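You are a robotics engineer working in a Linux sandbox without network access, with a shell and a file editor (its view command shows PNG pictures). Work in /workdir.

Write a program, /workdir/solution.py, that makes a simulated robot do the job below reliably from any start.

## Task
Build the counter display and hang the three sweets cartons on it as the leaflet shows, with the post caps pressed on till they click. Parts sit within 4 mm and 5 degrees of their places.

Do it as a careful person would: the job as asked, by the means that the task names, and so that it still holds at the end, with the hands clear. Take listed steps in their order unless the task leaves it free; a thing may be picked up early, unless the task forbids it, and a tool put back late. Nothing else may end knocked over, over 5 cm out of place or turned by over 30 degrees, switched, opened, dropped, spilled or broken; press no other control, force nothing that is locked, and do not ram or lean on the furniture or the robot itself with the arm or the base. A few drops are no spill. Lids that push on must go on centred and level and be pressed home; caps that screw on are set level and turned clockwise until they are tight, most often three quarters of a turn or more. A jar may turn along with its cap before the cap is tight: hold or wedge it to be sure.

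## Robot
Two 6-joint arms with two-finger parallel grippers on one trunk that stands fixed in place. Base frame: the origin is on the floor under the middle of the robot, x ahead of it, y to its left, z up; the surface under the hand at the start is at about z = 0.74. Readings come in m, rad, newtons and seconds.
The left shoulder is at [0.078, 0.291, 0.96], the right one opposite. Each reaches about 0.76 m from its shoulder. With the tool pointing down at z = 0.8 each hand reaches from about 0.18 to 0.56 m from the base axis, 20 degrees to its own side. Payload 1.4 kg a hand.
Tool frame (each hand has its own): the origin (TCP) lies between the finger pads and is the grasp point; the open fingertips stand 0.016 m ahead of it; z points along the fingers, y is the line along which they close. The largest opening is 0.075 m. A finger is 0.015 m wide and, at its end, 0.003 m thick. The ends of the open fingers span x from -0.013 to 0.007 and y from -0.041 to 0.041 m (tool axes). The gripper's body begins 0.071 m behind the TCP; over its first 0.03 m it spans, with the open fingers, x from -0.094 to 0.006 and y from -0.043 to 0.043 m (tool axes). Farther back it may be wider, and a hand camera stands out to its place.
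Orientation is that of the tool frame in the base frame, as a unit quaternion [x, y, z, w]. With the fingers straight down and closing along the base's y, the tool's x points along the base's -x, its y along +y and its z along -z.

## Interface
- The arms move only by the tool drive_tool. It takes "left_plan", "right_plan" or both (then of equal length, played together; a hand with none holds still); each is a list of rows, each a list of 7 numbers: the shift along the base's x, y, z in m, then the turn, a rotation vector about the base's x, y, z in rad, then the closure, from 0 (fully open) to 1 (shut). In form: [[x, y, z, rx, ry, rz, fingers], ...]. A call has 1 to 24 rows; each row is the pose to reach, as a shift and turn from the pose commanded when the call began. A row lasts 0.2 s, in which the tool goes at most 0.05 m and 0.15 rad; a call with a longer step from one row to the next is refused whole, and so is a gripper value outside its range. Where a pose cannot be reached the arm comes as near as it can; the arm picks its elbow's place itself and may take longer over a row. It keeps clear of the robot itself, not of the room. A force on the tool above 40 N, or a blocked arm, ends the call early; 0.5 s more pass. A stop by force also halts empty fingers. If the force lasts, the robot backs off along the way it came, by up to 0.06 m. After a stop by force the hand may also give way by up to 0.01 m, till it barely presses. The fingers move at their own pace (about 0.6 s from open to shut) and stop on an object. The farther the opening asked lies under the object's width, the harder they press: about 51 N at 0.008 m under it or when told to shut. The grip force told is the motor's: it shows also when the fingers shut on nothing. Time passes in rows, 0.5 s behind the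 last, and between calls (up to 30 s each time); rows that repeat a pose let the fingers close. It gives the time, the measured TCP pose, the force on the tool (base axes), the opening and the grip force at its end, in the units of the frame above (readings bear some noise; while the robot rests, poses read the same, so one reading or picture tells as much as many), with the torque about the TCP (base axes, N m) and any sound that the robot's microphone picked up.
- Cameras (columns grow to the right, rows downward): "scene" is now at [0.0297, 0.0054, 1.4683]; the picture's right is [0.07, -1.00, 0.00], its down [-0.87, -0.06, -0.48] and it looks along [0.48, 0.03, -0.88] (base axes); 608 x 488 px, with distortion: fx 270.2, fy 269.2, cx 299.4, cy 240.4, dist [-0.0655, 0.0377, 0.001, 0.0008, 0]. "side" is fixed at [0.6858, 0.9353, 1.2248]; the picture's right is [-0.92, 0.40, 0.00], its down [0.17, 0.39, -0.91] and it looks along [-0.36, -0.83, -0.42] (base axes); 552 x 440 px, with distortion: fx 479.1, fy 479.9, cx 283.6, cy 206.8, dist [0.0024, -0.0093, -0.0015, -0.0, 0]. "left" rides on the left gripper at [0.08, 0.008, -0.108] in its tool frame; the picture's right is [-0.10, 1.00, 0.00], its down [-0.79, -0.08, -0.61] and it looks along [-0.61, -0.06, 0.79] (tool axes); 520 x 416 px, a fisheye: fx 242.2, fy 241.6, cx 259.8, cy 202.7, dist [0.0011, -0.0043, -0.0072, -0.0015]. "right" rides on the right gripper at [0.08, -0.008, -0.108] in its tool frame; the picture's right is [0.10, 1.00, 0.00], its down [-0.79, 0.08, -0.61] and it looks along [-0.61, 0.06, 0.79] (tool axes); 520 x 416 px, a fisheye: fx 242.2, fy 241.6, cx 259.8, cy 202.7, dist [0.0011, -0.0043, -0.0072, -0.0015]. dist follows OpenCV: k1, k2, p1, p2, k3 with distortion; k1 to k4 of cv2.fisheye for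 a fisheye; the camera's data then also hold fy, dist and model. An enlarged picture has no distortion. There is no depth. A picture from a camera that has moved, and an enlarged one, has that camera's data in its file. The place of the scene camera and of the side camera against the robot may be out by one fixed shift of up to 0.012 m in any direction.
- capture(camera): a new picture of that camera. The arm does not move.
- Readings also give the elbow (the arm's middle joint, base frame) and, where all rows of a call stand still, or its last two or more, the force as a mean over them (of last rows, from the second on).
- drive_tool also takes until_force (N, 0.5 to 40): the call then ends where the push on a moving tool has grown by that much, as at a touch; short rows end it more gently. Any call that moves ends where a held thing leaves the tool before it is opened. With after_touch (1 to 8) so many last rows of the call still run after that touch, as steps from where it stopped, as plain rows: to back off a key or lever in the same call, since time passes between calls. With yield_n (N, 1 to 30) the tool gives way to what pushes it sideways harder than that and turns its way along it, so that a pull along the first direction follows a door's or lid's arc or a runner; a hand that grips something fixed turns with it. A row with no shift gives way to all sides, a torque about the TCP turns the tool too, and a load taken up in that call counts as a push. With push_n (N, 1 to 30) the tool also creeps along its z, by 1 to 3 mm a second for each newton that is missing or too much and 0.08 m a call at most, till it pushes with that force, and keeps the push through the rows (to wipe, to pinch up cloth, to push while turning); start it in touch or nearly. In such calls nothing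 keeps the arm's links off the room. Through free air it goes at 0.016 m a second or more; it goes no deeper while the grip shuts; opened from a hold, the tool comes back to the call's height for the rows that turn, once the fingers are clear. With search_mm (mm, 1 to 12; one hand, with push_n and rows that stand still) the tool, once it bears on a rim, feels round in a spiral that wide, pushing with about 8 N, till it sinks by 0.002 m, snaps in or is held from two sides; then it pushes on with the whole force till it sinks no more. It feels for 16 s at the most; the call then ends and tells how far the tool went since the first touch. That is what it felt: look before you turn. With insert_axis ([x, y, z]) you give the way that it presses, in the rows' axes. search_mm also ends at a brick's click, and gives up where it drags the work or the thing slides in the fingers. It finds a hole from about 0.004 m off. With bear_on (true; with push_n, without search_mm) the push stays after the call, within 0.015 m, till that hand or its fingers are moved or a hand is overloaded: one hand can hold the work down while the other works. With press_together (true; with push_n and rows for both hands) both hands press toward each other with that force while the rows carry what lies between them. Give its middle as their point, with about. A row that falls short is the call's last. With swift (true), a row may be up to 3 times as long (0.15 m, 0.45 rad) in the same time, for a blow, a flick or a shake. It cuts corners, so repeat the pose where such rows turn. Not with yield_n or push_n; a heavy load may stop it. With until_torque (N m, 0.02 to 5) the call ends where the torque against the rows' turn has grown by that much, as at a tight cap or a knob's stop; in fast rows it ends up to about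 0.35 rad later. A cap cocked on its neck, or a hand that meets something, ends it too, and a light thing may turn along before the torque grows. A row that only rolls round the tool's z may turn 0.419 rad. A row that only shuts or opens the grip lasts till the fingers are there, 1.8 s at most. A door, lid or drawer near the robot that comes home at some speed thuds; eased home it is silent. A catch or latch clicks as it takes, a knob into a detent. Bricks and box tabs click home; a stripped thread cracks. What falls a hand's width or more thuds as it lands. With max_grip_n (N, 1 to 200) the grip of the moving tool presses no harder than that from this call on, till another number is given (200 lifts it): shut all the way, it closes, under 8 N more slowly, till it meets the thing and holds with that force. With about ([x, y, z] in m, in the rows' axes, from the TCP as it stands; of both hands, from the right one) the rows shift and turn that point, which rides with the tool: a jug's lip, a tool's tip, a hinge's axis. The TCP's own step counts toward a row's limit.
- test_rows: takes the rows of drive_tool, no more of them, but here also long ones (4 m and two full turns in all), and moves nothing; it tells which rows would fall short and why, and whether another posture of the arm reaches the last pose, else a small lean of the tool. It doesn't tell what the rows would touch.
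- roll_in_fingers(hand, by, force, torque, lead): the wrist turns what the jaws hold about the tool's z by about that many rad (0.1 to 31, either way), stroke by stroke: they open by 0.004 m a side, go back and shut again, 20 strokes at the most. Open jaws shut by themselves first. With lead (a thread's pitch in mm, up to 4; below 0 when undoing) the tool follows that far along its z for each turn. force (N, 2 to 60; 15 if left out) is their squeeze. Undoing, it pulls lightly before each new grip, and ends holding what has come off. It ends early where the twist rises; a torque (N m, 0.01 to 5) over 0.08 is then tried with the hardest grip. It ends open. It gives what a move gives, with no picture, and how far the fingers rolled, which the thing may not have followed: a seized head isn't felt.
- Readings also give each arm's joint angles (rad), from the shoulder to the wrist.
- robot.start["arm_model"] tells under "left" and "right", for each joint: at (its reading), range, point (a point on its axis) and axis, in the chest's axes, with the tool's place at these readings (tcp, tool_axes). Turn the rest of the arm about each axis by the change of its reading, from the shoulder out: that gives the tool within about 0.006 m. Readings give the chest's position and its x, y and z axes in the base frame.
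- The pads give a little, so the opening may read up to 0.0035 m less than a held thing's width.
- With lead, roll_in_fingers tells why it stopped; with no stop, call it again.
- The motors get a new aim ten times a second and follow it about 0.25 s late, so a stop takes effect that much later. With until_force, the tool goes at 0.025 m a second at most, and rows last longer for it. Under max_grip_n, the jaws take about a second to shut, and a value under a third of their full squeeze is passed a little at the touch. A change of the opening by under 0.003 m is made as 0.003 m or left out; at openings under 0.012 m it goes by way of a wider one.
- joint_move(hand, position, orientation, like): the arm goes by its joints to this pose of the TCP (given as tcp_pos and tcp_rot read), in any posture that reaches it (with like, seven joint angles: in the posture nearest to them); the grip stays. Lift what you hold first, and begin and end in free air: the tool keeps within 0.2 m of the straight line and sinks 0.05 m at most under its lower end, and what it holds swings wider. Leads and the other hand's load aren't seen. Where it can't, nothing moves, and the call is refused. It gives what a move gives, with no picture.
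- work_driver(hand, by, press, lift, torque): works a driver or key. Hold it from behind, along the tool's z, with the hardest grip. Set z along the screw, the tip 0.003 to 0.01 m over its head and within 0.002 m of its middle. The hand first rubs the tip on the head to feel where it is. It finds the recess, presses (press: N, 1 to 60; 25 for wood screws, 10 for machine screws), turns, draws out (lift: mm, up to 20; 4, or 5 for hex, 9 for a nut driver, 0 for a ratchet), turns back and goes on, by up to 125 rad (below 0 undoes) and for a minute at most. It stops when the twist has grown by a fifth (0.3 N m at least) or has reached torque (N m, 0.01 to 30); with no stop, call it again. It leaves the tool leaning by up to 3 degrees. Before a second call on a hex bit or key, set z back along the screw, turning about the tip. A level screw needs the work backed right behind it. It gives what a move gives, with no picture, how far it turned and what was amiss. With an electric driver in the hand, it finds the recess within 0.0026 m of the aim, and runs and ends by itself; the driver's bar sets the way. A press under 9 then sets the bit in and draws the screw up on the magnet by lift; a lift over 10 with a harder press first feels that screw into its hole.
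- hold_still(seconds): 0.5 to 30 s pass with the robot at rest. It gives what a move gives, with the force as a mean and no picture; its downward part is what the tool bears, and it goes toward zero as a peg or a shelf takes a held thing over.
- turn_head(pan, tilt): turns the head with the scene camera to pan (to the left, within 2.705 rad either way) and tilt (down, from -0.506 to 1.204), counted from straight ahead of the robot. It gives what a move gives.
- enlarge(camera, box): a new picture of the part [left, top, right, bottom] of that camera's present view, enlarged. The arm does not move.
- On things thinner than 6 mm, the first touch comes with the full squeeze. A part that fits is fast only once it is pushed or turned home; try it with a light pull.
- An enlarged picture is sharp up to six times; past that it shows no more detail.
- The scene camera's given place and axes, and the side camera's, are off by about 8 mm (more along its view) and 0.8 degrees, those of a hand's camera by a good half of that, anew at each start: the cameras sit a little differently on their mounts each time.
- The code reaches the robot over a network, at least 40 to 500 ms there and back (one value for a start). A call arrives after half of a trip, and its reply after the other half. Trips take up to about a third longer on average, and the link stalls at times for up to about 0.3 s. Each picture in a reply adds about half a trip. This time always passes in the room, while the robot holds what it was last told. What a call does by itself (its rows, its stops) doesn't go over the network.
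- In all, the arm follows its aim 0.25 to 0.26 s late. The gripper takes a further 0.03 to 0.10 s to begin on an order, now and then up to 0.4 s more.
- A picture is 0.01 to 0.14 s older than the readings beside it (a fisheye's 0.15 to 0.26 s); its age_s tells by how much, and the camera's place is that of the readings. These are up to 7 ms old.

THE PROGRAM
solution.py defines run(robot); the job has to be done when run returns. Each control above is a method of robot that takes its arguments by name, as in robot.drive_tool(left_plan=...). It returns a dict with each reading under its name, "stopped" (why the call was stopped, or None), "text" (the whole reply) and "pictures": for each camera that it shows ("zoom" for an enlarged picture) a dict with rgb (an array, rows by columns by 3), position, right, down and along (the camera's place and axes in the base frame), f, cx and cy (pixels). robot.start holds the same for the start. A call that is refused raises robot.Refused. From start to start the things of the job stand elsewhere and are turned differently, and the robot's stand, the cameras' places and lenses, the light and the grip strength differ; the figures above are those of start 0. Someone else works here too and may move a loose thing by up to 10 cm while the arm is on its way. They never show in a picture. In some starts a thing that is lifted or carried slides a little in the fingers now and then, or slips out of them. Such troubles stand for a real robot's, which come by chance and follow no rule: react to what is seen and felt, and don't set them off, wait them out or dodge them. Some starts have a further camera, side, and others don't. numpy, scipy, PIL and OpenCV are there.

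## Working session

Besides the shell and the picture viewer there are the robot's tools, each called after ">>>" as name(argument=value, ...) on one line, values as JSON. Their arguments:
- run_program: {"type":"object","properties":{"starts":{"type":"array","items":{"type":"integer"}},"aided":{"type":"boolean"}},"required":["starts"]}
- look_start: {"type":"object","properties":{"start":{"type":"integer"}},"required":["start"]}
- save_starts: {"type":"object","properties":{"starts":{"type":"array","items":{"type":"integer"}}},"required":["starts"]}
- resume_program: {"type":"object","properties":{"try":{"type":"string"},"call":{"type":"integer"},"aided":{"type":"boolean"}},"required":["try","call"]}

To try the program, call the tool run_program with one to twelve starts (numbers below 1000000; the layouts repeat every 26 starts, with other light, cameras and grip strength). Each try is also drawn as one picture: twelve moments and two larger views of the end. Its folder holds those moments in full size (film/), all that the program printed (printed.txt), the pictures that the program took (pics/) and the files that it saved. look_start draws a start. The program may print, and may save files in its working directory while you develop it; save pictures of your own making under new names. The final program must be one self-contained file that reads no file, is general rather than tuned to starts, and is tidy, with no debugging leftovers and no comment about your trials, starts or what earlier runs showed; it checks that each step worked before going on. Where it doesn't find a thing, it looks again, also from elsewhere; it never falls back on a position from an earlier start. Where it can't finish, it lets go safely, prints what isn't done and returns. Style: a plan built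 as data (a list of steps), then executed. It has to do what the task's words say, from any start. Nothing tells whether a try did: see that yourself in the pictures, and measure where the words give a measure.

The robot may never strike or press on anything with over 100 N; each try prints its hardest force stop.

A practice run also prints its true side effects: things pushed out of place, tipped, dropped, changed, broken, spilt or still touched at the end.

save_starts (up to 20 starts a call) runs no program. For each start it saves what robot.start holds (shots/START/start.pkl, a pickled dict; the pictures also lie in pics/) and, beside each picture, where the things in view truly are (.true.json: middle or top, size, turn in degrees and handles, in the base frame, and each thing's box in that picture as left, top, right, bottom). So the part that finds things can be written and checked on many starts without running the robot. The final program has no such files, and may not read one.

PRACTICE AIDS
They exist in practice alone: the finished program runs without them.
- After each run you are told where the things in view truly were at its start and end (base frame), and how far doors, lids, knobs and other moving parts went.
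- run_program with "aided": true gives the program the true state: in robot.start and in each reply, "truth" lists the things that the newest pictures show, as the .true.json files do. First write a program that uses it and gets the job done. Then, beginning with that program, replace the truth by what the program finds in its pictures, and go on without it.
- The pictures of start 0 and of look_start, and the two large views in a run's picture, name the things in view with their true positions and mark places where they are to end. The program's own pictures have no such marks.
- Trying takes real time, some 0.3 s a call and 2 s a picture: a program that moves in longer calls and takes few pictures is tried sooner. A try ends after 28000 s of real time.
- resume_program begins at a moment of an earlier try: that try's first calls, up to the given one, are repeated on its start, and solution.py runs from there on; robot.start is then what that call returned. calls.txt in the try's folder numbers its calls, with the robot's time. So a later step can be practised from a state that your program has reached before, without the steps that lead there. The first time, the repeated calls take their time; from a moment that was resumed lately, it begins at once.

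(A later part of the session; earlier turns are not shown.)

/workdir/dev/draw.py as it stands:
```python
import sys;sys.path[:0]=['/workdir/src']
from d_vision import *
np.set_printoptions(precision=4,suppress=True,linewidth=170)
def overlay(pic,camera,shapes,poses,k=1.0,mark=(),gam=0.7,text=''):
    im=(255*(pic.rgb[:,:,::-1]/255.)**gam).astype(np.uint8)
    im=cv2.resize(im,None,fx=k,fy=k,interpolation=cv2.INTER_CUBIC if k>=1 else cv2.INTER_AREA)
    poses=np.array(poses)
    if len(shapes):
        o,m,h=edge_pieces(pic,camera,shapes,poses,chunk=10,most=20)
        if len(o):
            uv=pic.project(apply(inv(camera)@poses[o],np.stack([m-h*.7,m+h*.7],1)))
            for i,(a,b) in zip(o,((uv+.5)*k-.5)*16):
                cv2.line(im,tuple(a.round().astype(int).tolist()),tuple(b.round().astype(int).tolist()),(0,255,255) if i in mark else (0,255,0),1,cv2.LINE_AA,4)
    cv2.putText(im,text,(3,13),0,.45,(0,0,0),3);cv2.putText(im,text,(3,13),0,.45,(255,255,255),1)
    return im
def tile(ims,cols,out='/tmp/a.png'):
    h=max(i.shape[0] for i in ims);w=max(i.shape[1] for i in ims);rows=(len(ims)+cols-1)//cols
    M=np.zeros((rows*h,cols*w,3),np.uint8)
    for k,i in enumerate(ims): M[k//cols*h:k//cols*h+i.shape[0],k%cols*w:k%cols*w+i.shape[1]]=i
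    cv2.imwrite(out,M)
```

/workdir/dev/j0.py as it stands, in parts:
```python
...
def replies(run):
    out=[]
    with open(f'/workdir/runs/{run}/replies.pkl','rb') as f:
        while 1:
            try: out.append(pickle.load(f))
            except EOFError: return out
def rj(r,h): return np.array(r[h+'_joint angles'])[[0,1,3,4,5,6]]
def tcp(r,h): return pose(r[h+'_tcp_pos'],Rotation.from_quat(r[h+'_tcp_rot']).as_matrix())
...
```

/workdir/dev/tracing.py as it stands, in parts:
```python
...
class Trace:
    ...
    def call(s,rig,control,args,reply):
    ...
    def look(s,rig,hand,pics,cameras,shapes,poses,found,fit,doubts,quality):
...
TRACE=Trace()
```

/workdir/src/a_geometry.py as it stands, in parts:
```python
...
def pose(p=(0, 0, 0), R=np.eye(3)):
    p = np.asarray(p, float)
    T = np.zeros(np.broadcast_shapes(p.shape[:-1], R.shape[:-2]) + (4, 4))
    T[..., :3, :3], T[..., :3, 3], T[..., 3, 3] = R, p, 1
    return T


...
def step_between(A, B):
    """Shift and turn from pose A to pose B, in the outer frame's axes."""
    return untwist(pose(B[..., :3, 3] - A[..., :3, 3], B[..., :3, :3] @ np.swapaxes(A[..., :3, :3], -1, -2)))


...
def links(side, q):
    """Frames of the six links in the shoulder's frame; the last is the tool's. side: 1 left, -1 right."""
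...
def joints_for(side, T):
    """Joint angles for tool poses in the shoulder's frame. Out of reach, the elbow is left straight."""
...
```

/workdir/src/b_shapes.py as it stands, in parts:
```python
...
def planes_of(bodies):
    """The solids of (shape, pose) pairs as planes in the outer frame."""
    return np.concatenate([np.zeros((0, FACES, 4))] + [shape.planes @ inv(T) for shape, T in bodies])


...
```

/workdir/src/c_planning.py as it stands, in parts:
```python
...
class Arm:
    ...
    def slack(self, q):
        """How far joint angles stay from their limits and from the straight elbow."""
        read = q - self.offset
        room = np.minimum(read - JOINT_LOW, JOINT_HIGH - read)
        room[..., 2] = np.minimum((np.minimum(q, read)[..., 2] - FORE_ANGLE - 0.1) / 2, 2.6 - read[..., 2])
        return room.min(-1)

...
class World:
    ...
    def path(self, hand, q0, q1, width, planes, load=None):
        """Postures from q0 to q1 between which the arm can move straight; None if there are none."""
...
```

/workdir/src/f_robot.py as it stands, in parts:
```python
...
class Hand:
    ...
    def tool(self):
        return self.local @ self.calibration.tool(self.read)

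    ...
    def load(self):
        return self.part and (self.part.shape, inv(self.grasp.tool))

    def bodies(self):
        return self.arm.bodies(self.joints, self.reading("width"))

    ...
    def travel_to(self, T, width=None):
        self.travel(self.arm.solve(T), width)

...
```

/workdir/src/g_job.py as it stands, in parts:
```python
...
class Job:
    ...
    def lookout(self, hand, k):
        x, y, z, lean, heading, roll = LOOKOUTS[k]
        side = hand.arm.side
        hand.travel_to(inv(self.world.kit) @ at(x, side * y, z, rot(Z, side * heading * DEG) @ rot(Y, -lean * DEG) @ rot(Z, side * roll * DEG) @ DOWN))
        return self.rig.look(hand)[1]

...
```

View /workdir/start0/pics/000_scene.png

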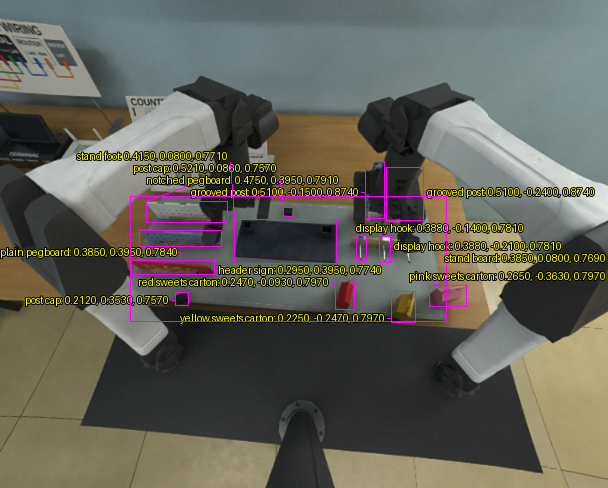

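View /workdir/start0/pics/000_side.png

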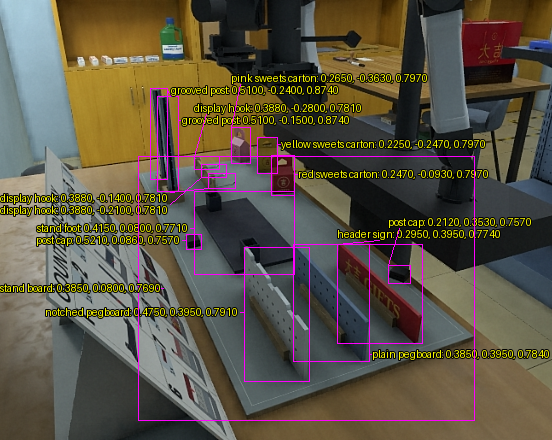

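```bash
cd /workdir; cat solution.py; cat dev/j0.py; wc runs/011_start27/printed.txt; head -70 runs/011_start27/printed.txt | cut -c1-150
```

```text
import sys; sys.path[:0]=['/workdir/src','/workdir/dev']
from j0 import *
from tracing import TRACE
from g_job import *
def run(robot):
    rig=Rig(robot);h=rig.hands[1];S=h.arm.shoulder
    for T0 in (pose([.46,0,1.0],rot(Y,-75*DEG)@DOWN),pose([.35,-.15,.9],rot(Y,-20*DEG)@DOWN)):
        h.travel_to(inv(rig.world.kit)@T0)
        def go(rows,tag,**kw):
            r=rig.call('drive_tool',right_plan=[[*(np.array(x)*MM).tolist(),0,0,0,0] for x in rows],**kw)
            go.c+=rows[-1]
            if go.p is None: go.p=tcp(r,'right');go.q=rj(r,'right')
            d=step_between(go.p,tcp(r,'right'));print(tag,go.c.round(1),'err',(d[:3]*1000-go.c).round(1),(d[3:]/DEG).round(1),'dq',((rj(r,'right')-go.q)/DEG).round(2));go.q=rj(r,'right')
        go.c=np.zeros(3);go.p=None
        for i in range(3): go([np.zeros(3)],'zero')
        for ax in (Y,Z):
            for s in (1,-1):
                for i in range(4): go([s*.7*ax],'step')
        for s in (1,-1,1,-1): go([s*k*2.*Y for k in (1,2,3,3)],'6mm')
        for s in (1,-1,1,-1): go([s*k*2.*Z for k in (1,2,3,3)],'6mm')
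        for s in (1,-1,1,-1): go([s*3*Y+a*np.array([1,1,1]) for a in (2.5,-2,1.5,-1,.6,-.3,0)],'dither')
from draw import *
import pickle
def replies(run):
    out=[]
    with open(f'/workdir/runs/{run}/replies.pkl','rb') as f:
        while 1:
            try: out.append(pickle.load(f))
            except EOFError: return out
def rj(r,h): return np.array(r[h+'_joint angles'])[[0,1,3,4,5,6]]
def tcp(r,h): return pose(r[h+'_tcp_pos'],Rotation.from_quat(r[h+'_tcp_rot']).as_matrix())
if __name__=='__main__':
    R=replies(sys.argv[1]);h=sys.argv[2];side=1 if h=='left' else -1;S=pose([.06,.3*side,.96])
    cmd=None;qc=None
    for n,c,a,r,p in R:
        if c=='drive_tool' and h+'_plan' in a:
            if cmd is None: cmd=inv(S)@tcp(r,h);cmd=links(side,PARKED)[-1];qc=PARKED;continue
            rows=np.array(a[h+'_plan']);D=twist(rows[:,:6]);T=pose(cmd[:3,3]+D[:,:3,3],D[:,:3,:3]@cmd[:3,:3]);q=joints_for(side,T)
            e=(rj(r,h)-q[-1])/DEG
            print(n,len(rows),'move',((q[-1]-(q[-4] if len(q)>3 else qc))/DEG).round(1),'e',e.round(2),r[h+'_width'],'STOP' if r['stopped'] else '')
            cmd=T[-1];qc=q[-1]
            if r['stopped']: break
        elif h+'_tcp_pos' in r and c=='capture' and 0: print('   ',c,(rj(r,h)-qc)/DEG)
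  62 1283 5689 runs/011_start27/printed.txt
zero [0. 0. 0.] err [0. 0. 0.] [0. 0. 0.] dq [0. 0. 0. 0. 0. 0.]
zero [0. 0. 0.] err [0.  0.  0.1] [-0.1 -0.   0.1] dq [0. 0. 0. 0. 0. 0.]
zero [0. 0. 0.] err [0.1 0.  0.1] [0. 0. 0.] dq [0. 0. 0. 0. 0. 0.]
step [0.  0.7 0. ] err [-0.1  0.6  0.6] [ 0.  -0.1  0.2] dq [ 0.23  0.06 -0.17  0.    0.06  0.06]
step [0.  1.4 0. ] err [1.2 1.2 1. ] [ 0.1 -0.1  0.1] dq [-0.11  0.34 -0.52  0.06 -0.06  0.  ]
step [0.  2.1 0. ] err [1.4 1.3 0.7] [ 0.1 -0.1  0.1] dq [ 0.11  0.17 -0.11  0.    0.06  0.  ]
step [0.  2.8 0. ] err [1.9 1.5 1. ] [ 0.  -0.   0.2] dq [ 0.11  0.11 -0.29  0.23  0.    0.  ]
step [0.  2.1 0. ] err [2.  1.6 1.4] [ 0.1 -0.1  0.1] dq [-0.11  0.    0.   -0.11  0.    0.  ]
step [0.  1.4 0. ] err [1.8 1.4 1.1] [0. 0. 0.] dq [-0.11 -0.23  0.23  0.    0.    0.  ]
step [0.  0.7 0. ] err [2.  1.7 0.8] [0. 0. 0.] dq [ 0.    0.    0.    0.    0.   -0.06]
step [ 0. -0.  0.] err [1.2 1.6 0.1] [-0.2  0.2  0. ] dq [ 0.   -0.06  0.29  0.    0.    0.  ]
step [ 0.  -0.   0.7] err [1.3 1.4 0.2] [-0.1  0.  -0.1] dq [ 0.   -0.11 -0.11  0.11  0.    0.  ]
step [ 0.  -0.   1.4] err [1.7 1.2 0. ] [0. 0. 0.] dq [-0.11  0.   -0.11  0.11 -0.06  0.  ]
step [ 0.  -0.   2.1] err [1.8 1.3 0.5] [0. 0. 0.] dq [ 0.   -0.11 -0.06  0.17  0.06  0.  ]
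step [ 0.  -0.   2.8] err [2.2 1.5 0.9] [-0.   0.1  0. ] dq [ 0.    0.   -0.23  0.23  0.    0.  ]
step [ 0.  -0.   2.1] err [1.3 2.1 1. ] [0. 0. 0.] dq [0.11 0.   0.11 0.   0.   0.06]
step [ 0.  -0.   1.4] err [1.3 2.  1.3] [-0.1 -0.   0.1] dq [ 0.    0.    0.   -0.11  0.   -0.06]
step [ 0.  -0.   0.7] err [1.4 1.6 1.8] [-0.1 -0.   0.1] dq [ 0.    0.    0.11 -0.11  0.    0.  ]
step [ 0. -0. -0.] err [1.1 1.7 1.6] [-0.1  0.  -0.1] dq [ 0.    0.    0.06 -0.11  0.    0.  ]
6mm [ 0.  6. -0.] err [1.6 0.7 1.9] [-0.1 -0.   0.1] dq [ 0.4   0.8  -0.97  0.23  0.23  0.06]
6mm [ 0.  0. -0.] err [1.5 1.3 0.8] [-0.2  0.2 -0.1] dq [-0.4  -0.57  0.97 -0.11 -0.23  0.  ]
6mm [ 0.  6. -0.] err [1.9 0.9 1.9] [-0.1 -0.1  0.1] dq [ 0.4   0.69 -0.97  0.11  0.34  0.11]
6mm [ 0.  0. -0.] err [ 1.5  1.3 -0.6] [-0.2  0.2 -0.1] dq [-0.4  -0.63  1.2  -0.4  -0.34 -0.11]
6mm [0. 0. 6.] err [2.  1.  0.3] [ 0.1  0.  -0.1] dq [-0.11 -0.57 -0.69  0.97 -0.06  0.  ]
6mm [0. 0. 0.] err [1.7 1.5 1.5] [-0.   0.  -0.2] dq [ 0.    0.4   0.46 -0.86  0.06  0.  ]
6mm [0. 0. 6.] err [1.6 0.8 0.7] [ 0.1 -0.1 -0.2] dq [ 0.   -0.52 -0.4   0.8  -0.06  0.  ]
6mm [0. 0. 0.] err [1.5 0.5 1.4] [-0.   0.  -0.2] dq [ 0.    0.4   0.63 -0.8   0.    0.  ]
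dither [0. 3. 0.] err [1.9 1.  0.8] [-0.1  0.2 -0.1] dq [ 0.23  0.52 -0.63  0.17  0.06  0.  ]
dither [0. 0. 0.] err [1.4 1.1 1.1] [0. 0. 0.] dq [-0.23 -0.52  0.63 -0.29 -0.06  0.  ]
dither [0. 3. 0.] err [1.4 1.5 1.5] [ 0.  -0.   0.2] dq [ 0.34  0.52 -0.69  0.29  0.06  0.  ]
dither [0. 0. 0.] err [1.3 1.3 0.8] [-0.1 -0.   0.1] dq [-0.23 -0.4   0.69 -0.29 -0.06  0.  ]
zero [0. 0. 0.] err [0. 0. 0.] [0. 0. 0.] dq [0. 0. 0. 0. 0. 0.]
zero [0. 0. 0.] err [0. 0. 0.] [0. 0. 0.] dq [0. 0. 0. 0. 0. 0.]
zero [0. 0. 0.] err [0. 0. 0.] [0. 0. 0.] dq [0. 0. 0. 0. 0. 0.]
step [0.  0.7 0. ] err [ 0.2 -0.2  0.1] [0. 0. 0.] dq [ 0.    0.11 -0.11  0.    0.    0.11]
step [0.  1.4 0. ] err [-0.1  0.2 -0.4] [0.1 0.  0. ] dq [0.23 0.   0.   0.   0.   0.17]
step [0.  2.1 0. ] err [ 0.1 -0.1 -0.2] [0.1 0.  0. ] dq [ 0.06  0.11 -0.11  0.    0.    0.  ]
step [0.  2.8 0. ] err [0.4 0.7 0.1] [ 0.2  0.  -0.1] dq [ 0.23  0.17 -0.17  0.11  0.    0.23]
step [0.  2.1 0. ] err [ 0.4  1.1 -0.3] [ 0.2  0.  -0.1] dq [-0.11  0.    0.    0.    0.    0.  ]
step [0.  1.4 0. ] err [ 0.4  0.8 -0.6] [ 0.3  0.1 -0.3] dq [-0.17  0.    0.    0.    0.    0.  ]
step [0.  0.7 0. ] err [-0.4  1.2 -1.2] [ 0.2  0.2 -0.2] dq [ 0.06  0.    0.29 -0.11  0.    0.  ]
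step [ 0. -0.  0.] err [-0.1  0.8 -0.8] [ 0.2  0.1 -0.3] dq [-0.17 -0.17  0.11  0.    0.   -0.11]
step [ 0.  -0.   0.7] err [-0.2  0.8 -1.4] [ 0.2  0.1 -0.3] dq [0. 0. 0. 0. 0. 0.]
step [ 0.  -0.   1.4] err [-0.1  0.8 -1.6] [ 0.2  0.1 -0.3] dq [ 0.   -0.11 -0.11  0.11  0.    0.  ]
step [ 0.  -0.   2.1] err [ 0.1  0.9 -2.1] [ 0.2  0.1 -0.3] dq [ 0.    0.   -0.11  0.06  0.    0.  ]
step [ 0.  -0.   2.8] err [ 0.3  0.9 -2.6] [ 0.2  0.  -0.4] dq [0. 0. 0. 0. 0. 0.]
step [ 0.  -0.   2.1] err [ 0.3  0.9 -1.8] [ 0.2  0.  -0.4] dq [0. 0. 0. 0. 0. 0.]
step [ 0.  -0.   1.4] err [ 0.3  0.9 -1.2] [ 0.2  0.1 -0.4] dq [-0.11  0.11  0.    0.    0.    0.  ]
step [ 0.  -0.   0.7] err [ 0.2  0.8 -1.1] [ 0.2  0.1 -0.4] dq [ 0.    0.    0.11 -0.06  0.    0.  ]
step [ 0. -0. -0.] err [ 0.   0.6 -0.8] [ 0.2  0.1 -0.4] dq [ 0.    0.    0.11 -0.11  0.    0.  ]
6mm [ 0.  6. -0.] err [-0.3  0.5 -1.2] [ 0.4  0.1 -0. ] dq [ 0.92  0.57 -0.52  0.    0.    0.52]
6mm [ 0.  0. -0.] err [-0.8  1.1 -0.8] [ 0.2  0.1 -0.4] dq [-0.8  -0.69  0.63  0.    0.   -0.4 ]
6mm [ 0.  6. -0.] err [-0.1  0.6 -1. ] [ 0.4  0.1 -0. ] dq [ 0.8   0.57 -0.74  0.    0.    0.52]
6mm [ 0.  0. -0.] err [-0.3  0.6 -1.2] [ 0.2  0.2 -0.3] dq [-0.8  -0.46  0.63  0.    0.   -0.63]
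6mm [0. 0. 6.] err [ 0.1  0.  -2.5] [ 0.2  0.1 -0.4] dq [-0.23 -0.34 -0.69  0.92  0.    0.  ]
6mm [0. 0. 0.] err [-0.4  0.3  0. ] [ 0.2  0.1 -0.3] dq [ 0.23  0.23  0.69 -0.8   0.    0.  ]
6mm [0. 0. 6.] err [-0.8  0.1 -1.7] [ 0.2  0.1 -0.3] dq [-0.11 -0.4  -0.63  0.97  0.    0.  ]
6mm [0. 0. 0.] err [-1.   0.  -0.5] [ 0.2  0.1 -0.3] dq [ 0.    0.17  0.8  -1.09  0.   -0.11]
dither [0. 3. 0.] err [-0.7  0.2 -1.5] [ 0.3  0.2 -0.3] dq [ 0.4   0.52 -0.29  0.    0.    0.4 ]
dither [0. 0. 0.] err [ 0.3  0.1 -1.3] [ 0.2  0.  -0.3] dq [-0.52 -0.17  0.23 -0.23  0.   -0.46]
dither [0. 3. 0.] err [-1.   0.4 -1.7] [ 0.2  0.2 -0.1] dq [ 0.63  0.17 -0.23  0.23  0.    0.4 ]
dither [0. 0. 0.] err [-0.4  0.1 -1.7] [ 0.3  0.1 -0.3] dq [-0.63 -0.29  0.4  -0.29 -0.11 -0.4 ]
```

```bash
cd /workdir; python3 - <<'E'
import pickle
f=open('runs/010_start27/replies.pkl','rb')
while True:
    try: n,c,a,r,p=pickle.load(f)
    except EOFError: break
    if n in (135,): print(n,c,list(r.keys()));print(r['text'])
    if n in (148,): print(r['text'])
E
```

```text
135 drive_tool ['stopped', 'text', 'time_s', 'left_tcp_pos', 'left_tcp_rot', 'left_force', 'left_wrist_torque', 'left_width', 'left_finger_force', 'left_joint angles', 'left_elbow', 'right_tcp_pos', 'right_tcp_rot', 'right_force', 'right_wrist_torque', 'right_width', 'right_finger_force', 'right_joint angles', 'right_elbow', "right joints allow a turn about the tool's z of", 'chest position', 'chest axes', 'head pan, tilt', 'stopped in row 5 (right hand)', 'truth']
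time_s: 181.8
left_tcp_pos: [0.1861, 0.5447, 1.0594]
left_tcp_rot: [-0.517, 0.843, 0.078, 0.129]
left_force: [0.3, -0.4, 0.1]
left_wrist_torque: [0.01, 0.03, 0.03]
left_width: 0.0194
left_finger_force: 0.1
left_joint angles: [-1.096, -0.052, 0.0, 1.548, 1.346, 1.571, 0.005]
left_elbow: [0.0631, 0.3061, 1.224]
right_tcp_pos: [0.5029, 0.0772, 1.0305]
right_tcp_rot: [0.519, 0.539, 0.475, 0.463]
right_force: [-0.2, 0.8, 0.0]
right_wrist_torque: [0.14, -0.04, 0.01]
right_width: 0.0699
right_finger_force: 23.8
right_joint angles: [0.866, 0.478, 0.0, 1.874, -0.604, 2.396, 1.696]
right_elbow: [0.152, -0.192, 1.1939]
right joints allow a turn about the tool's z of: [0.349, -3.665]
chest position: [-0.0001, -0.0001, 0.96]
chest axes: [[1.0, 0.0, 0.0], [0.0, 1.0, 0.0], [0.0, 0.0, 1.0]]
head pan, tilt: [-0.002, 0.949]
stopped in row 5 (right hand): the force on the tool changed by as much as was asked; the commanded pose now lies on the row's line, as far along as the tool got
time_s: 199.7
left_tcp_pos: [0.1861, 0.5447, 1.0594]
left_tcp_rot: [-0.517, 0.843, 0.078, 0.129]
left_force: [1.5, -0.4, 0.6]
left_wrist_torque: [-0.02, 0.01, 0.02]
left_width: 0.0194
left_finger_force: 0.1
left_joint angles: [-1.096, -0.052, 0.0, 1.548, 1.346, 1.571, 0.005]
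left_elbow: [0.0631, 0.3061, 1.224]
right_tcp_pos: [0.4965, 0.0763, 0.8176]
right_tcp_rot: [0.53, 0.561, 0.465, 0.434]
right_force: [1.1, 0.9, 0.1]
right_wrist_torque: [-0.04, -0.06, -0.01]
right_width: 0.0699
right_finger_force: 23.5
right_joint angles: [0.86, 1.025, 0.0, 1.918, -1.101, 2.349, 1.77]
right_elbow: [0.2199, -0.114, 1.0969]
right joints allow a turn about the tool's z of: [0.175, -3.84]
chest position: [-0.0001, -0.0001, 0.96]
chest axes: [[1.0, 0.0, 0.0], [0.0, 1.0, 0.0], [0.0, 0.0, 1.0]]
head pan, tilt: [-0.002, 0.949]
```

```bash
cd /workdir; cat > solution.py <<'E'
import sys; sys.path[:0]=['/workdir/src','/workdir/dev']
from j0 import *
from tracing import TRACE
from g_job import *
def run(robot):
    job=Job(robot);rig=job.rig;h=rig.hands[1];S=h.arm.shoulder
    for k in range(2): job.lookout(h,k)
    for lean in (50,10):
        h.travel_to(at(-20,-20,36,rot(Y,-lean*DEG)@DOWN),0.0)
        rig.look(h)
        st=dict(c=links(-1,h.read)[-1])
        def go(rows,tag,**kw):
            rows=np.array(rows,float)*MM
            r=rig.call('drive_tool',right_plan=[[*x.tolist(),0,0,0,1] for x in rows],**kw)
            st['c']=pose(rows[-1])@st['c']
            d=step_between(st['c'],inv(S)@tcp(r,'right'))
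            print(tag,'z%.1f'%(h.tool[2,3]*1000),'err',(d[:3]*1000).round(1),(d[3:]/DEG).round(1),'dq',((rj(r,'right')-joints_for(-1,st['c']))/DEG).round(2),'F',r['right_force'],r['right_wrist_torque'],(r['stopped'] or '')[:60])
        print('q',h.read)
        for i in range(9): go([-6*Z,-6*Z,-6*Z],'down')
        for i in range(3): go([18*Z,18*Z,18*Z],'up')
        go([-k*10*Z for k in range(1,8)],'until',until_force=12)
        go([0*Z]*3,'zero');go([0*Z]*3,'zero')
        go([10*Z,20*Z,20*Z],'up');go([0*Z]*3,'zero');go([10*Z,20*Z,20*Z],'up')
E
```

```text
(no output)
```

>>> run_program(starts=[27], aided=true)

```text
start 27: the program ran to its end; ended at 66 s after 47 calls; force stops 1, the hardest at 40 N; side effects: none; picture: runs/012_start27/film.png
truly, at the start (base frame, m): grooved post middle [0.56, -0.15, 0.874], turned -90.0 degrees; grooved post middle [0.56, -0.24, 0.874], turned -90.0 degrees; plain pegboard middle [0.435, 0.395, 0.784], turned -90.0 degrees; notched pegboard middle [0.525, 0.395, 0.791], turned -90.0 degrees; header sign middle [0.345, 0.395, 0.774], turned -90.0 degrees; display hook middle [0.438, -0.14, 0.781], turned -90.0 degrees; red sweets carton middle [0.295, 0.19, 0.797], turned 35.0 degrees; display hook middle [0.438, -0.21, 0.781], turned -90.0 degrees; yellow sweets carton middle [0.351, -0.086, 0.797], turned 59.0 degrees; display hook middle [0.438, -0.28, 0.781], turned -90.0 degrees; pink sweets carton middle [0.42, -0.447, 0.757], turned 17.0 degrees; post cap middle [0.299, 0.426, 0.757], turned -103.0 degrees; post cap middle [0.288, -0.047, 0.757], turned -103.0 degrees; stand board middle [0.435, 0.08, 0.769], turned -90.0 degrees; stand foot middle [0.465, 0.08, 0.771], turned -90.0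 degrees
truly, at the end (base frame, m): grooved post middle [0.56, -0.15, 0.874], turned -90.0 degrees; grooved post middle [0.56, -0.24, 0.874], turned -90.0 degrees; plain pegboard middle [0.435, 0.395, 0.784], turned -90.0 degrees; notched pegboard middle [0.525, 0.395, 0.791], turned -90.0 degrees; header sign middle [0.345, 0.395, 0.774], turned -90.0 degrees; display hook middle [0.438, -0.14, 0.781], turned -90.0 degrees; red sweets carton middle [0.295, 0.19, 0.797], turned 35.0 degrees; display hook middle [0.438, -0.21, 0.781], turned -90.0 degrees; yellow sweets carton middle [0.351, -0.086, 0.797], turned 59.0 degrees; display hook middle [0.438, -0.28, 0.781], turned -90.0 degrees; pink sweets carton middle [0.42, -0.447, 0.757], turned 17.0 degrees; post cap middle [0.299, 0.426, 0.757], turned -103.0 degrees; post cap middle [0.288, -0.047, 0.757], turned -103.0 degrees; stand board middle [0.435, 0.08, 0.769], turned -90.0 degrees; stand foot middle [0.465, 0.08, 0.771], turned -90.0 degrees
0, -0.02, 0.02] 
q [0.703 1.407 0.302 1.36  1.62  0.691]
down z35.7 err [-0.2  0.4 -0.6] [-0.1  0.2 -0. ] dq [ 0.    1.4  -2.72  1.49  0.    0.11] F [-0.1, 0.9, 0.0] [-0.05, 0.01, 0.01] 
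down z32.3 err [-0.4  1.5  2.5] [ 0.1 -0.  -0.1] dq [ 0.11  0.7  -1.89  1.19  0.    0.23] F [0.7, 0.1, 5.1] [-0.03, 0.01, -0.01] 
down z30.9 err [-1.2  0.6  7.1] [-0.2  0.4  0.1] dq [ 0.11  2.41 -6.39  4.44 -0.11  0.  ] F [-0.6, -1.8, 8.6] [-0.01, 0.0, 0.01] 
down z30.4 err [-1.3  0.7 12.2] [-0.2  0.5 -0. ] dq [ 0.11  2.4  -7.62  5.73 -0.23  0.  ] F [0.8, -0.9, 16.1] [-0.04, 0.03, 0.02] 
down z29.4 err [-1.1  1.2 16.9] [0.2 0.3 0.1] dq [ 0.11  0.04 -3.97  3.98 -0.34 -0.11] F [-0.7, -1.5, 20.6] [-0.05, -0.01, 0.02] 
down z27.2 err [-2.5  0.7 21.4] [0.3 0.5 0.2] dq [ 0.   -1.22 -2.29  3.8  -0.63 -0.11] F [-1.1, -2.3, 26.1] [-0.04, 0.0, 0.01] 
down z21.5 err [-4.5 -0.6 22.2] [0.  1.1 0.5] dq [ 0.   -1.3  -2.17  4.38 -0.74 -0.29] F [-1.8, -2.2, 29.3] [-0.04, 0.02, 0.0] 
down z19.9 err [-5.2 -0.9 26.6] [-0.1  1.3  0.5] dq [ 0.   -1.05 -3.68  5.87 -0.8  -0.4 ] F [-1.9, -3.7, 34.0] [-0.02, 0.0, 0.03] 
down z31.1 err [-3.4 -0.2 42.5] [0.4 0.9 0.7] dq [-0.06 -2.75 -4.15  7.24 -1.03 -0.57] F [1.8, -0.1, 16.2] [0.0, 0.01, 0.01] stopped in row 3 (right hand): the force on the tool passed 
up z38.5 err [-5.  -1.2 32.4] [0.  1.4 0.7] dq [ 0.    0.44 -8.19  8.78 -0.92 -0.57] F [0.4, -0.8, 0.0] [0.0, -0.03, 0.0] 
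up z57.4 err [-5.6 -1.4 33. ] [0.3 1.1 0.7] dq [ 0.    0.17 -7.88  8.33 -0.92 -0.57] F [-0.6, 1.1, 0.8] [0.0, -0.02, -0.01] 
up z56.9 err [-5.6 -1.4 15. ] [0.3 1.1 0.7] dq [ 0.   -1.32 -0.63  2.58 -0.92 -0.57] F [-1.1, -0.8, 0.1] [0.01, -0.01, 0.02] 
until z34.5 err [-6.2 -3.  62.6] [-0.1  1.4  0.6] dq [-0.06 -4.95 -4.09 10.18 -1.03 -0.57] F [0.7, -0.7, 0.2] [0.01, 0.01, 0.0] stopped in row 4 (right hand): the force on the tool changed
zero z32.2 err [-6.6 -2.8 61.3] [-0.1  1.6  0.7] dq [ 0.   -4.55 -4.38 10.3  -1.03 -0.52] F [-1.1, 0.1, 1.8] [0.07, -0.01, 0.03] 
zero z32.2 err [-6.6 -2.7 61.3] [-0.1  1.6  0.7] dq [ 0.   -4.55 -4.38 10.3  -1.03 -0.52] F [-0.2, -0.5, 1.2] [0.01, 0.02, 0.04] 
up z52.5 err [-5.5 -1.9 60.4] [0.1 1.3 0.6] dq [ -0.06  -1.49 -10.63  12.98  -1.03  -0.57] F [0.1, -1.1, 0.7] [0.0, -0.03, -0.02] 
zero z52.5 err [-5.5 -1.8 60.5] [0.1 1.3 0.6] dq [ -0.06  -1.49 -10.63  12.98  -1.03  -0.57] F [-1.8, -1.1, 0.5] [0.01, 0.01, 0.01] 
up z65.2 err [-4.3 -0.3 53.8] [0.7 0.6 0.6] dq [  0.    -0.13 -11.76  12.    -1.03  -0.52] F [-0.5, -0.6, 0.4] [0.0, -0.02, -0.01]
```

```bash
cd /workdir; head -20 runs/012_start27/printed.txt | cut -c1-200; cut -c1-200 runs/012_start27/trace.txt | head -12
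```

```text
q [0.869 0.831 1.63  0.079 2.136 0.646]
down z33.9 err [-0.3  0.7  1.5] [ 0.1 -0.   0. ] dq [ 0.11 -0.12 -0.12  0.18  0.    0.11] F [-0.8, -0.6, 0.7] [0.03, 0.04, 0.03] 
down z27.5 err [-0.6  1.1  1.6] [ 0.1 -0.2  0.1] dq [ 0.11 -0.15  0.03  0.12  0.    0.11] F [0.2, -0.8, 0.5] [0.02, 0.0, 0.03] 
down z25.1 err [1.7 2.7 3.7] [ 0.6 -0.6 -0.1] dq [ 0.11 -0.3  -0.14 -0.42  0.23  0.11] F [-0.1, 0.5, 1.9] [-0.02, 0.04, 0.01] 
down z24.5 err [7.1 6.3 8.7] [ 1.6 -2.1 -0.4] dq [ 0.11 -0.36 -0.39 -1.83  0.92  0.17] F [-0.5, -1.1, 3.8] [-0.04, -0.05, -0.01] 
down z22.9 err [11.9  9.  13.7] [ 2.3 -3.5 -0.9] dq [ 0.11 -0.43 -0.56 -2.86  1.6   0.17] F [0.3, -0.2, 5.7] [-0.02, -0.08, 0.06] 
down z22.2 err [15.9 11.6 18.6] [ 3.  -4.7 -1.3] dq [ 0.11 -0.63 -0.63 -4.01  2.12  0.17] F [-0.8, -1.0, 7.9] [0.03, -0.06, -0.01] 
down z21.1 err [20.  14.1 23.3] [ 4.  -5.9 -1.7] dq [ 0.11 -0.78 -0.67 -5.25  2.64  0.17] F [-0.2, -1.3, 9.4] [0.01, -0.11, 0.01] 
down z19.7 err [23.3 16.5 28.1] [ 4.7 -7.  -2. ] dq [ 0.11 -1.01 -0.57 -6.38  3.09  0.29] F [-0.1, 0.0, 11.9] [-0.01, -0.11, 0.02] 
down z19.1 err [25.9 18.9 32.9] [ 5.2 -7.8 -2.3] dq [ 0.23 -1.37 -0.61 -6.96  3.61  0.29] F [-0.1, -2.5, 16.6] [-0.01, 0.42, 0.21] 
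up z22.0 err [17.   9.7 18.5] [ 2.7 -5.4 -2. ] dq [ 0.11 -0.51 -0.4  -4.53  3.09  0.29] F [-0.1, 0.9, 7.0] [-0.01, -0.08, -0.01] 
up z24.8 err [4.7 3.  4.2] [ 0.6 -1.5 -0.6] dq [ 0.11  0.1  -0.37 -0.99  1.09  0.29] F [1.3, 1.1, 0.4] [0.03, -0.02, 0.01] 
up z39.5 err [0.4 0.2 1.4] [-0.1 -0.5 -0.4] dq [ 0.11 -0.    0.   -0.11  0.74  0.17] F [0.0, 0.2, 0.4] [-0.01, -0.04, 0.03] 
until z24.3 err [25.8 17.5 54.2] [ 5.1 -7.7 -2.5] dq [ 0.11 -4.77 -0.09 -3.73  3.61  0.46] F [0.3, 1.3, 0.8] [0.03, -0.04, 0.0] stopped in row 6 (right hand): the force on the tool changed
zero z24.3 err [25.7 17.5 54.2] [ 5.1 -7.7 -2.5] dq [ 0.11 -4.77 -0.09 -3.73  3.61  0.46] F [-0.8, 0.6, 1.8] [0.05, -0.03, -0.03] 
zero z24.3 err [25.7 17.4 54.2] [ 5.1 -7.7 -2.5] dq [ 0.11 -4.77 -0.09 -3.73  3.61  0.46] F [0.6, 0.4, 1.2] [0.03, -0.02, 0.01] 
up z40.4 err [22.  14.6 50. ] [ 4.3 -6.7 -2.2] dq [ 0.11 -4.53 -0.41 -2.5   3.21  0.4 ] F [1.0, 0.3, 0.1] [0.0, -0.01, -0.04] 
zero z39.7 err [22.  14.6 50. ] [ 4.3 -6.7 -2.2] dq [ 0.11 -4.53 -0.3  -2.5   3.21  0.4 ] F [0.6, 0.0, -1.1] [-0.02, -0.02, 0.0] 
up z59.3 err [21.7 14.3 49.5] [ 4.3 -6.6 -2.1] dq [ 0.11 -4.21 -0.96 -2.05  3.09  0.4 ] F [-1.1, -0.6, -1.3] [0.0, -0.02, 0.02] 
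q [0.703 1.407 0.302 1.36  1.62  0.691]
[4 11/10]       miss r 11 [0.7, 1.2, 1.2] [0.2, -0.0, -0.3] dq [0.04, 0.15, -0.43, 0.22, -0.21, 0.33]
[5 11/11] look001 r m0.49/209 cam[11.2 -5.4 4.2 -4.6 -1.9 -1.8]
[6 13/12]       miss r 7 [-1.0, 0.0, -1.1] [-0.3, -0.1, -0.1] dq [0.24, -0.29, 0.54, -0.36, 0.4, 0.2]
[7 13/13] look002 r m0.51/253 cam[2.3 -0.9 -0.1 0.3 -0.5 0.0]
[8 17/16]       miss r 14 [0.0, -2.6, -0.4] [-0.2, 0.2, 0.5] dq [-0.28, -0.33, 0.7, -0.5, -0.47, -0.71]
[9 17/17] look003 r m0.41/238 cam[1.0 2.0 -1.7 -0.6 0.1 0.5]
[22 34/33]    drive right 7 {'until_force': 12} F [0.3, 1.3, 0.8] w 0.0 41.2 stopped in row 6 (right hand): the force on the tool changed by as much as was asked; the commanded pose now lies on the ro
[28 44/39]       miss r 13 [0.2, -1.4, 1.4] [-0.1, -0.0, 0.1] dq [-0.1, -2.18, 4.14, -1.93, 0.05, -0.23]
[29 44/40] look004 r m0.53/152 cam[5.2 0.3 -0.5 -0.9 0.5 0.3]
[38 54/50]    drive right 3 {} F [1.8, -0.1, 16.2] w 0.0008 3.3 stopped in row 3 (right hand): the force on the tool passed its limit at 40 N (the readings are from after the stop); the commanded pose
[42 60/54]    drive right 7 {'until_force': 12} F [0.7, -0.7, 0.2] w 0.0 0.0 stopped in row 4 (right hand): the force on the tool changed by as much as was asked; the commanded pose now lies on the ro
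```

View /workdir/runs/012_start27/film.png

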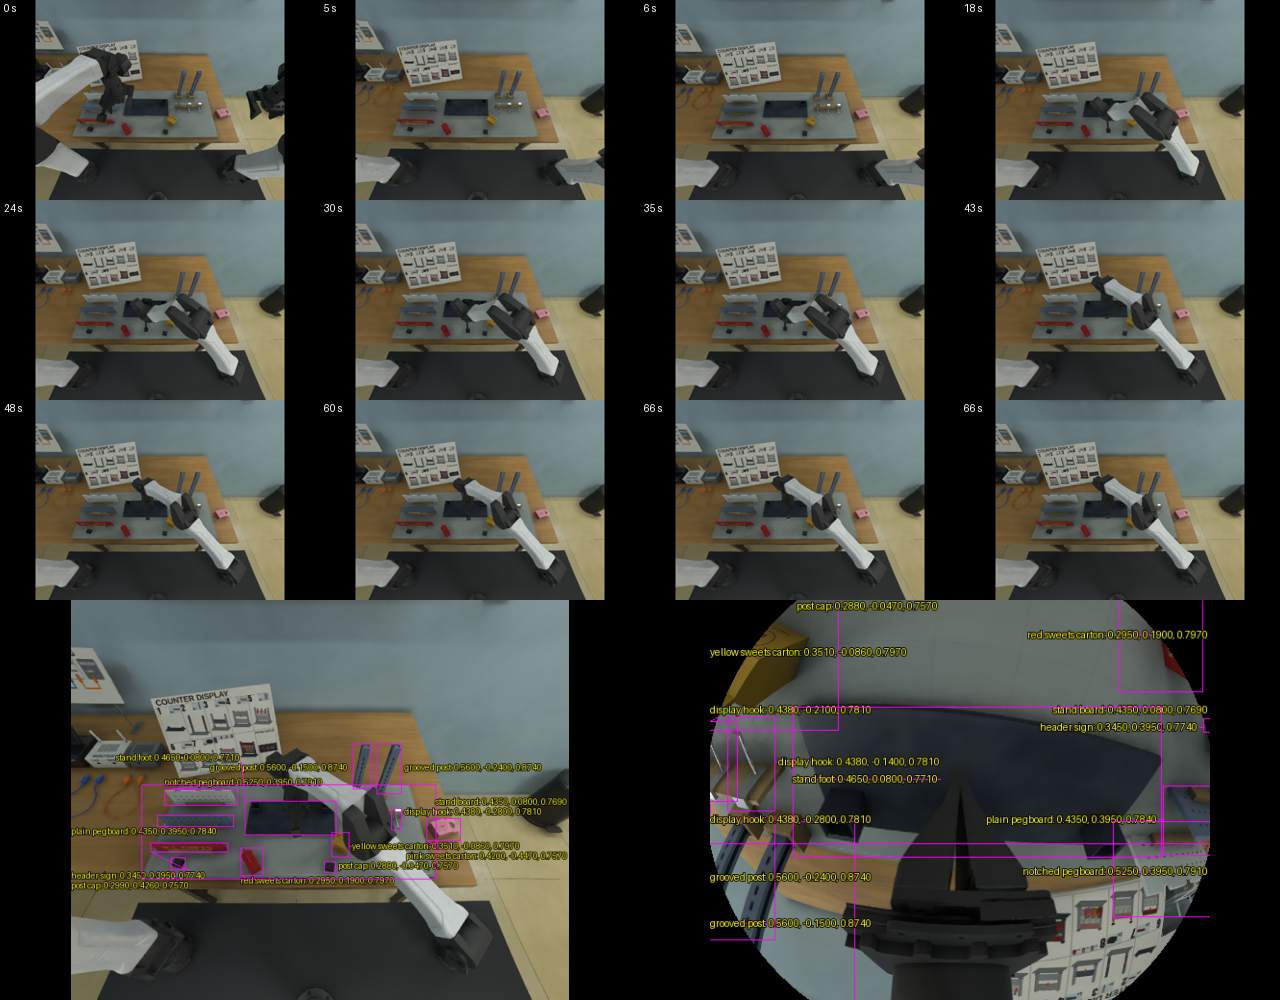

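```bash
cd /workdir/dev; cat > j1.py <<'E'
from j0 import *
R=replies('012_start27');S=pose([.06,-.3,.96])
def jac(side,q):
    T=links(side,q+1e-6*np.eye(7,6,-1))[-1];return step_between(T[0],T[1:]).T/1e-6
for first,last in ((10,21),(30,37)):
    c=None
    for n,cn,a,r,p in R:
        if cn!='drive_tool': continue
        if n<first: c=links(-1,rj(r,'right'))[-1]
        elif n<=last:
            c=pose(a['right_plan'][-1][:3])@c;q=rj(r,'right');dq=q-joints_for(-1,c)
            tau=jac(-1,q).T@np.r_[r['right_force'],r['right_wrist_torque']]
            print(n,'tau',tau.round(2),'dq',(dq/DEG).round(2),'K',(tau/dq)[1:5].round(0))
E
python3 j1.py
```

```text
10 tau [ 0.08 -0.16  0.15  0.14 -0.02 -0.02] dq [ 0.11 -0.12 -0.12  0.18  0.    0.11] K [ 76. -72.  43. -inf]
11 tau [-0.35 -0.17  0.01  0.04  0.12 -0.04] dq [ 0.11 -0.15  0.03  0.12  0.    0.11] K [67. 30. 17. inf]
12 tau [ 0.24 -0.97 -0.64 -0.22  0.01  0.  ] dq [ 0.11 -0.3  -0.14 -0.42  0.23  0.11] K [185. 259.  30.   3.]
13 tau [-0.26 -1.69 -0.72 -0.18  0.37 -0.07] dq [ 0.11 -0.36 -0.39 -1.83  0.92  0.17] K [273. 105.   6.  23.]
14 tau [-0.13 -2.95 -1.78 -0.69  0.39 -0.06] dq [ 0.11 -0.43 -0.56 -2.86  1.6   0.17] K [397. 184.  14.  14.]
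15 tau [-0.12 -3.88 -2.02 -0.74  0.53 -0.  ] dq [ 0.11 -0.63 -0.63 -4.01  2.12  0.17] K [355. 184.  11.  14.]
16 tau [-0.44 -4.74 -2.58 -1.01  0.73 -0.04] dq [ 0.11 -0.78 -0.67 -5.25  2.64  0.17] K [347. 220.  11.  16.]
17 tau [ 0.06 -6.28 -3.75 -1.55  0.7   0.01] dq [ 0.11 -1.01 -0.57 -6.38  3.09  0.29] K [356. 376.  14.  13.]
18 tau [-0.78 -8.06 -4.21 -1.49  0.88 -0.16] dq [ 0.23 -1.37 -0.61 -6.96  3.61  0.29] K [338. 397.  12.  14.]
19 tau [ 0.39 -3.77 -2.41 -0.99  0.33  0.05] dq [ 0.11 -0.51 -0.4  -4.53  3.09  0.29] K [422. 344.  12.   6.]
20 tau [-0.02 -0.57 -0.77 -0.42 -0.01  0.06] dq [ 0.11  0.1  -0.37 -0.99  1.09  0.29] K [-322.  119.   24.   -1.]
21 tau [ 0.11 -0.24 -0.19 -0.09  0.01 -0.02] dq [ 0.11 -0.    0.   -0.11  0.74  0.17] K [ 5.5050e+14 -4.3618e+14  4.5000e+01  1.0000e+00]
30 tau [ 0.39 -0.05 -0.07 -0.08 -0.09  0.03] dq [ 0.    1.4  -2.72  1.49  0.    0.11] K [ -2.   2.  -3. -inf]
31 tau [-0.22 -2.61 -1.31 -0.04 -0.02  0.01] dq [ 0.11  0.7  -1.89  1.19  0.    0.23] K [-214.   40.   -2.  -inf]
32 tau [-0.46 -3.94 -1.63  0.56 -0.   -0.09] dq [ 0.11  2.41 -6.39  4.44 -0.11  0.  ] K [-94.  15.   7.   2.]
33 tau [-0.6  -7.91 -3.71  0.34 -0.12 -0.06] dq [ 0.11  2.4  -7.62  5.73 -0.23  0.  ] K [-189.   28.    3.   30.]
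34 tau [-0.3  -9.89 -4.47  0.73 -0.27 -0.08] dq [ 0.11  0.04 -3.97  3.98 -0.34 -0.11] K [-14521.     65.     11.     45.]
35 tau [ -0.48 -12.41  -5.53   1.05  -0.36  -0.1 ] dq [ 0.   -1.22 -2.29  3.8  -0.63 -0.11] K [583. 138.  16.  33.]
36 tau [ -0.2  -13.79  -6.06   1.32  -0.54  -0.09] dq [ 0.   -1.3  -2.17  4.38 -0.74 -0.29] K [609. 160.  17.  41.]
37 tau [ -0.7  -15.9   -6.89   1.67  -0.47  -0.18] dq [ 0.   -1.05 -3.68  5.87 -0.8  -0.4 ] K [871. 107.  16.  33.]/workdir/dev/j1.py:13: RuntimeWarning: divide by zero encountered in divide
  print(n,'tau',tau.round(2),'dq',(dq/DEG).round(2),'K',(tau/dq)[1:5].round(0))
```

```bash
cd /workdir/dev; cat > p0.py <<'E'
from j0 import *
from g_job import *
import time
def load(run,name):
    job,K,n=pickle.load(open(f'/workdir/runs/{run}/state_{name}.pkl','rb'))
    job.rig.reply=[r for m,c,a,r,p in replies(run) if m<=n and 'left_width' in r][-1]
    return job
if __name__=='__main__':
    job=load('010_start27','fail');w=job.world;h=job.hands[1];o=job.hands[0]
    planes=planes_of(w.bodies()+o.bodies());q0=h.joints
    print(q0,h.arm.slack(q0),h.arm.gap(np.array([q0,PARKED]),OPEN,planes),h.tool)
    for b in h.arm.bodies(q0[None],OPEN)[1:]: print(gap(b[0],b[1],planes))
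    for t in np.linspace(0,1,11): print(t,h.arm.gap((q0+t*(PARKED-q0))[None],OPEN,planes))
E
python3 p0.py
```

```text
[ 0.8964  0.9596  2.132  -1.264   2.4338  1.7921] 0.28149999993710373 [0.0119 0.04  ] [[-0.0158  0.1493  0.9887 -0.0146]
 [ 0.9995 -0.0239  0.0195 -0.0296]
 [ 0.0266  0.9885 -0.1488  0.0826]
 [ 0.      0.      0.      1.    ]]
[0.04]
[0.04]
[0.04]
[0.0119]
[0.0136]
[0.04]
[0.04]
[0.0161]
0.0 [0.0119]
0.1 [-0.0041]
0.2 [-0.0059]
0.30000000000000004 [-0.0045]
0.4 [0.04]
0.5 [0.04]
0.6000000000000001 [0.04]
0.7000000000000001 [0.04]
0.8 [0.04]
0.9 [0.04]
1.0 [0.04]
```

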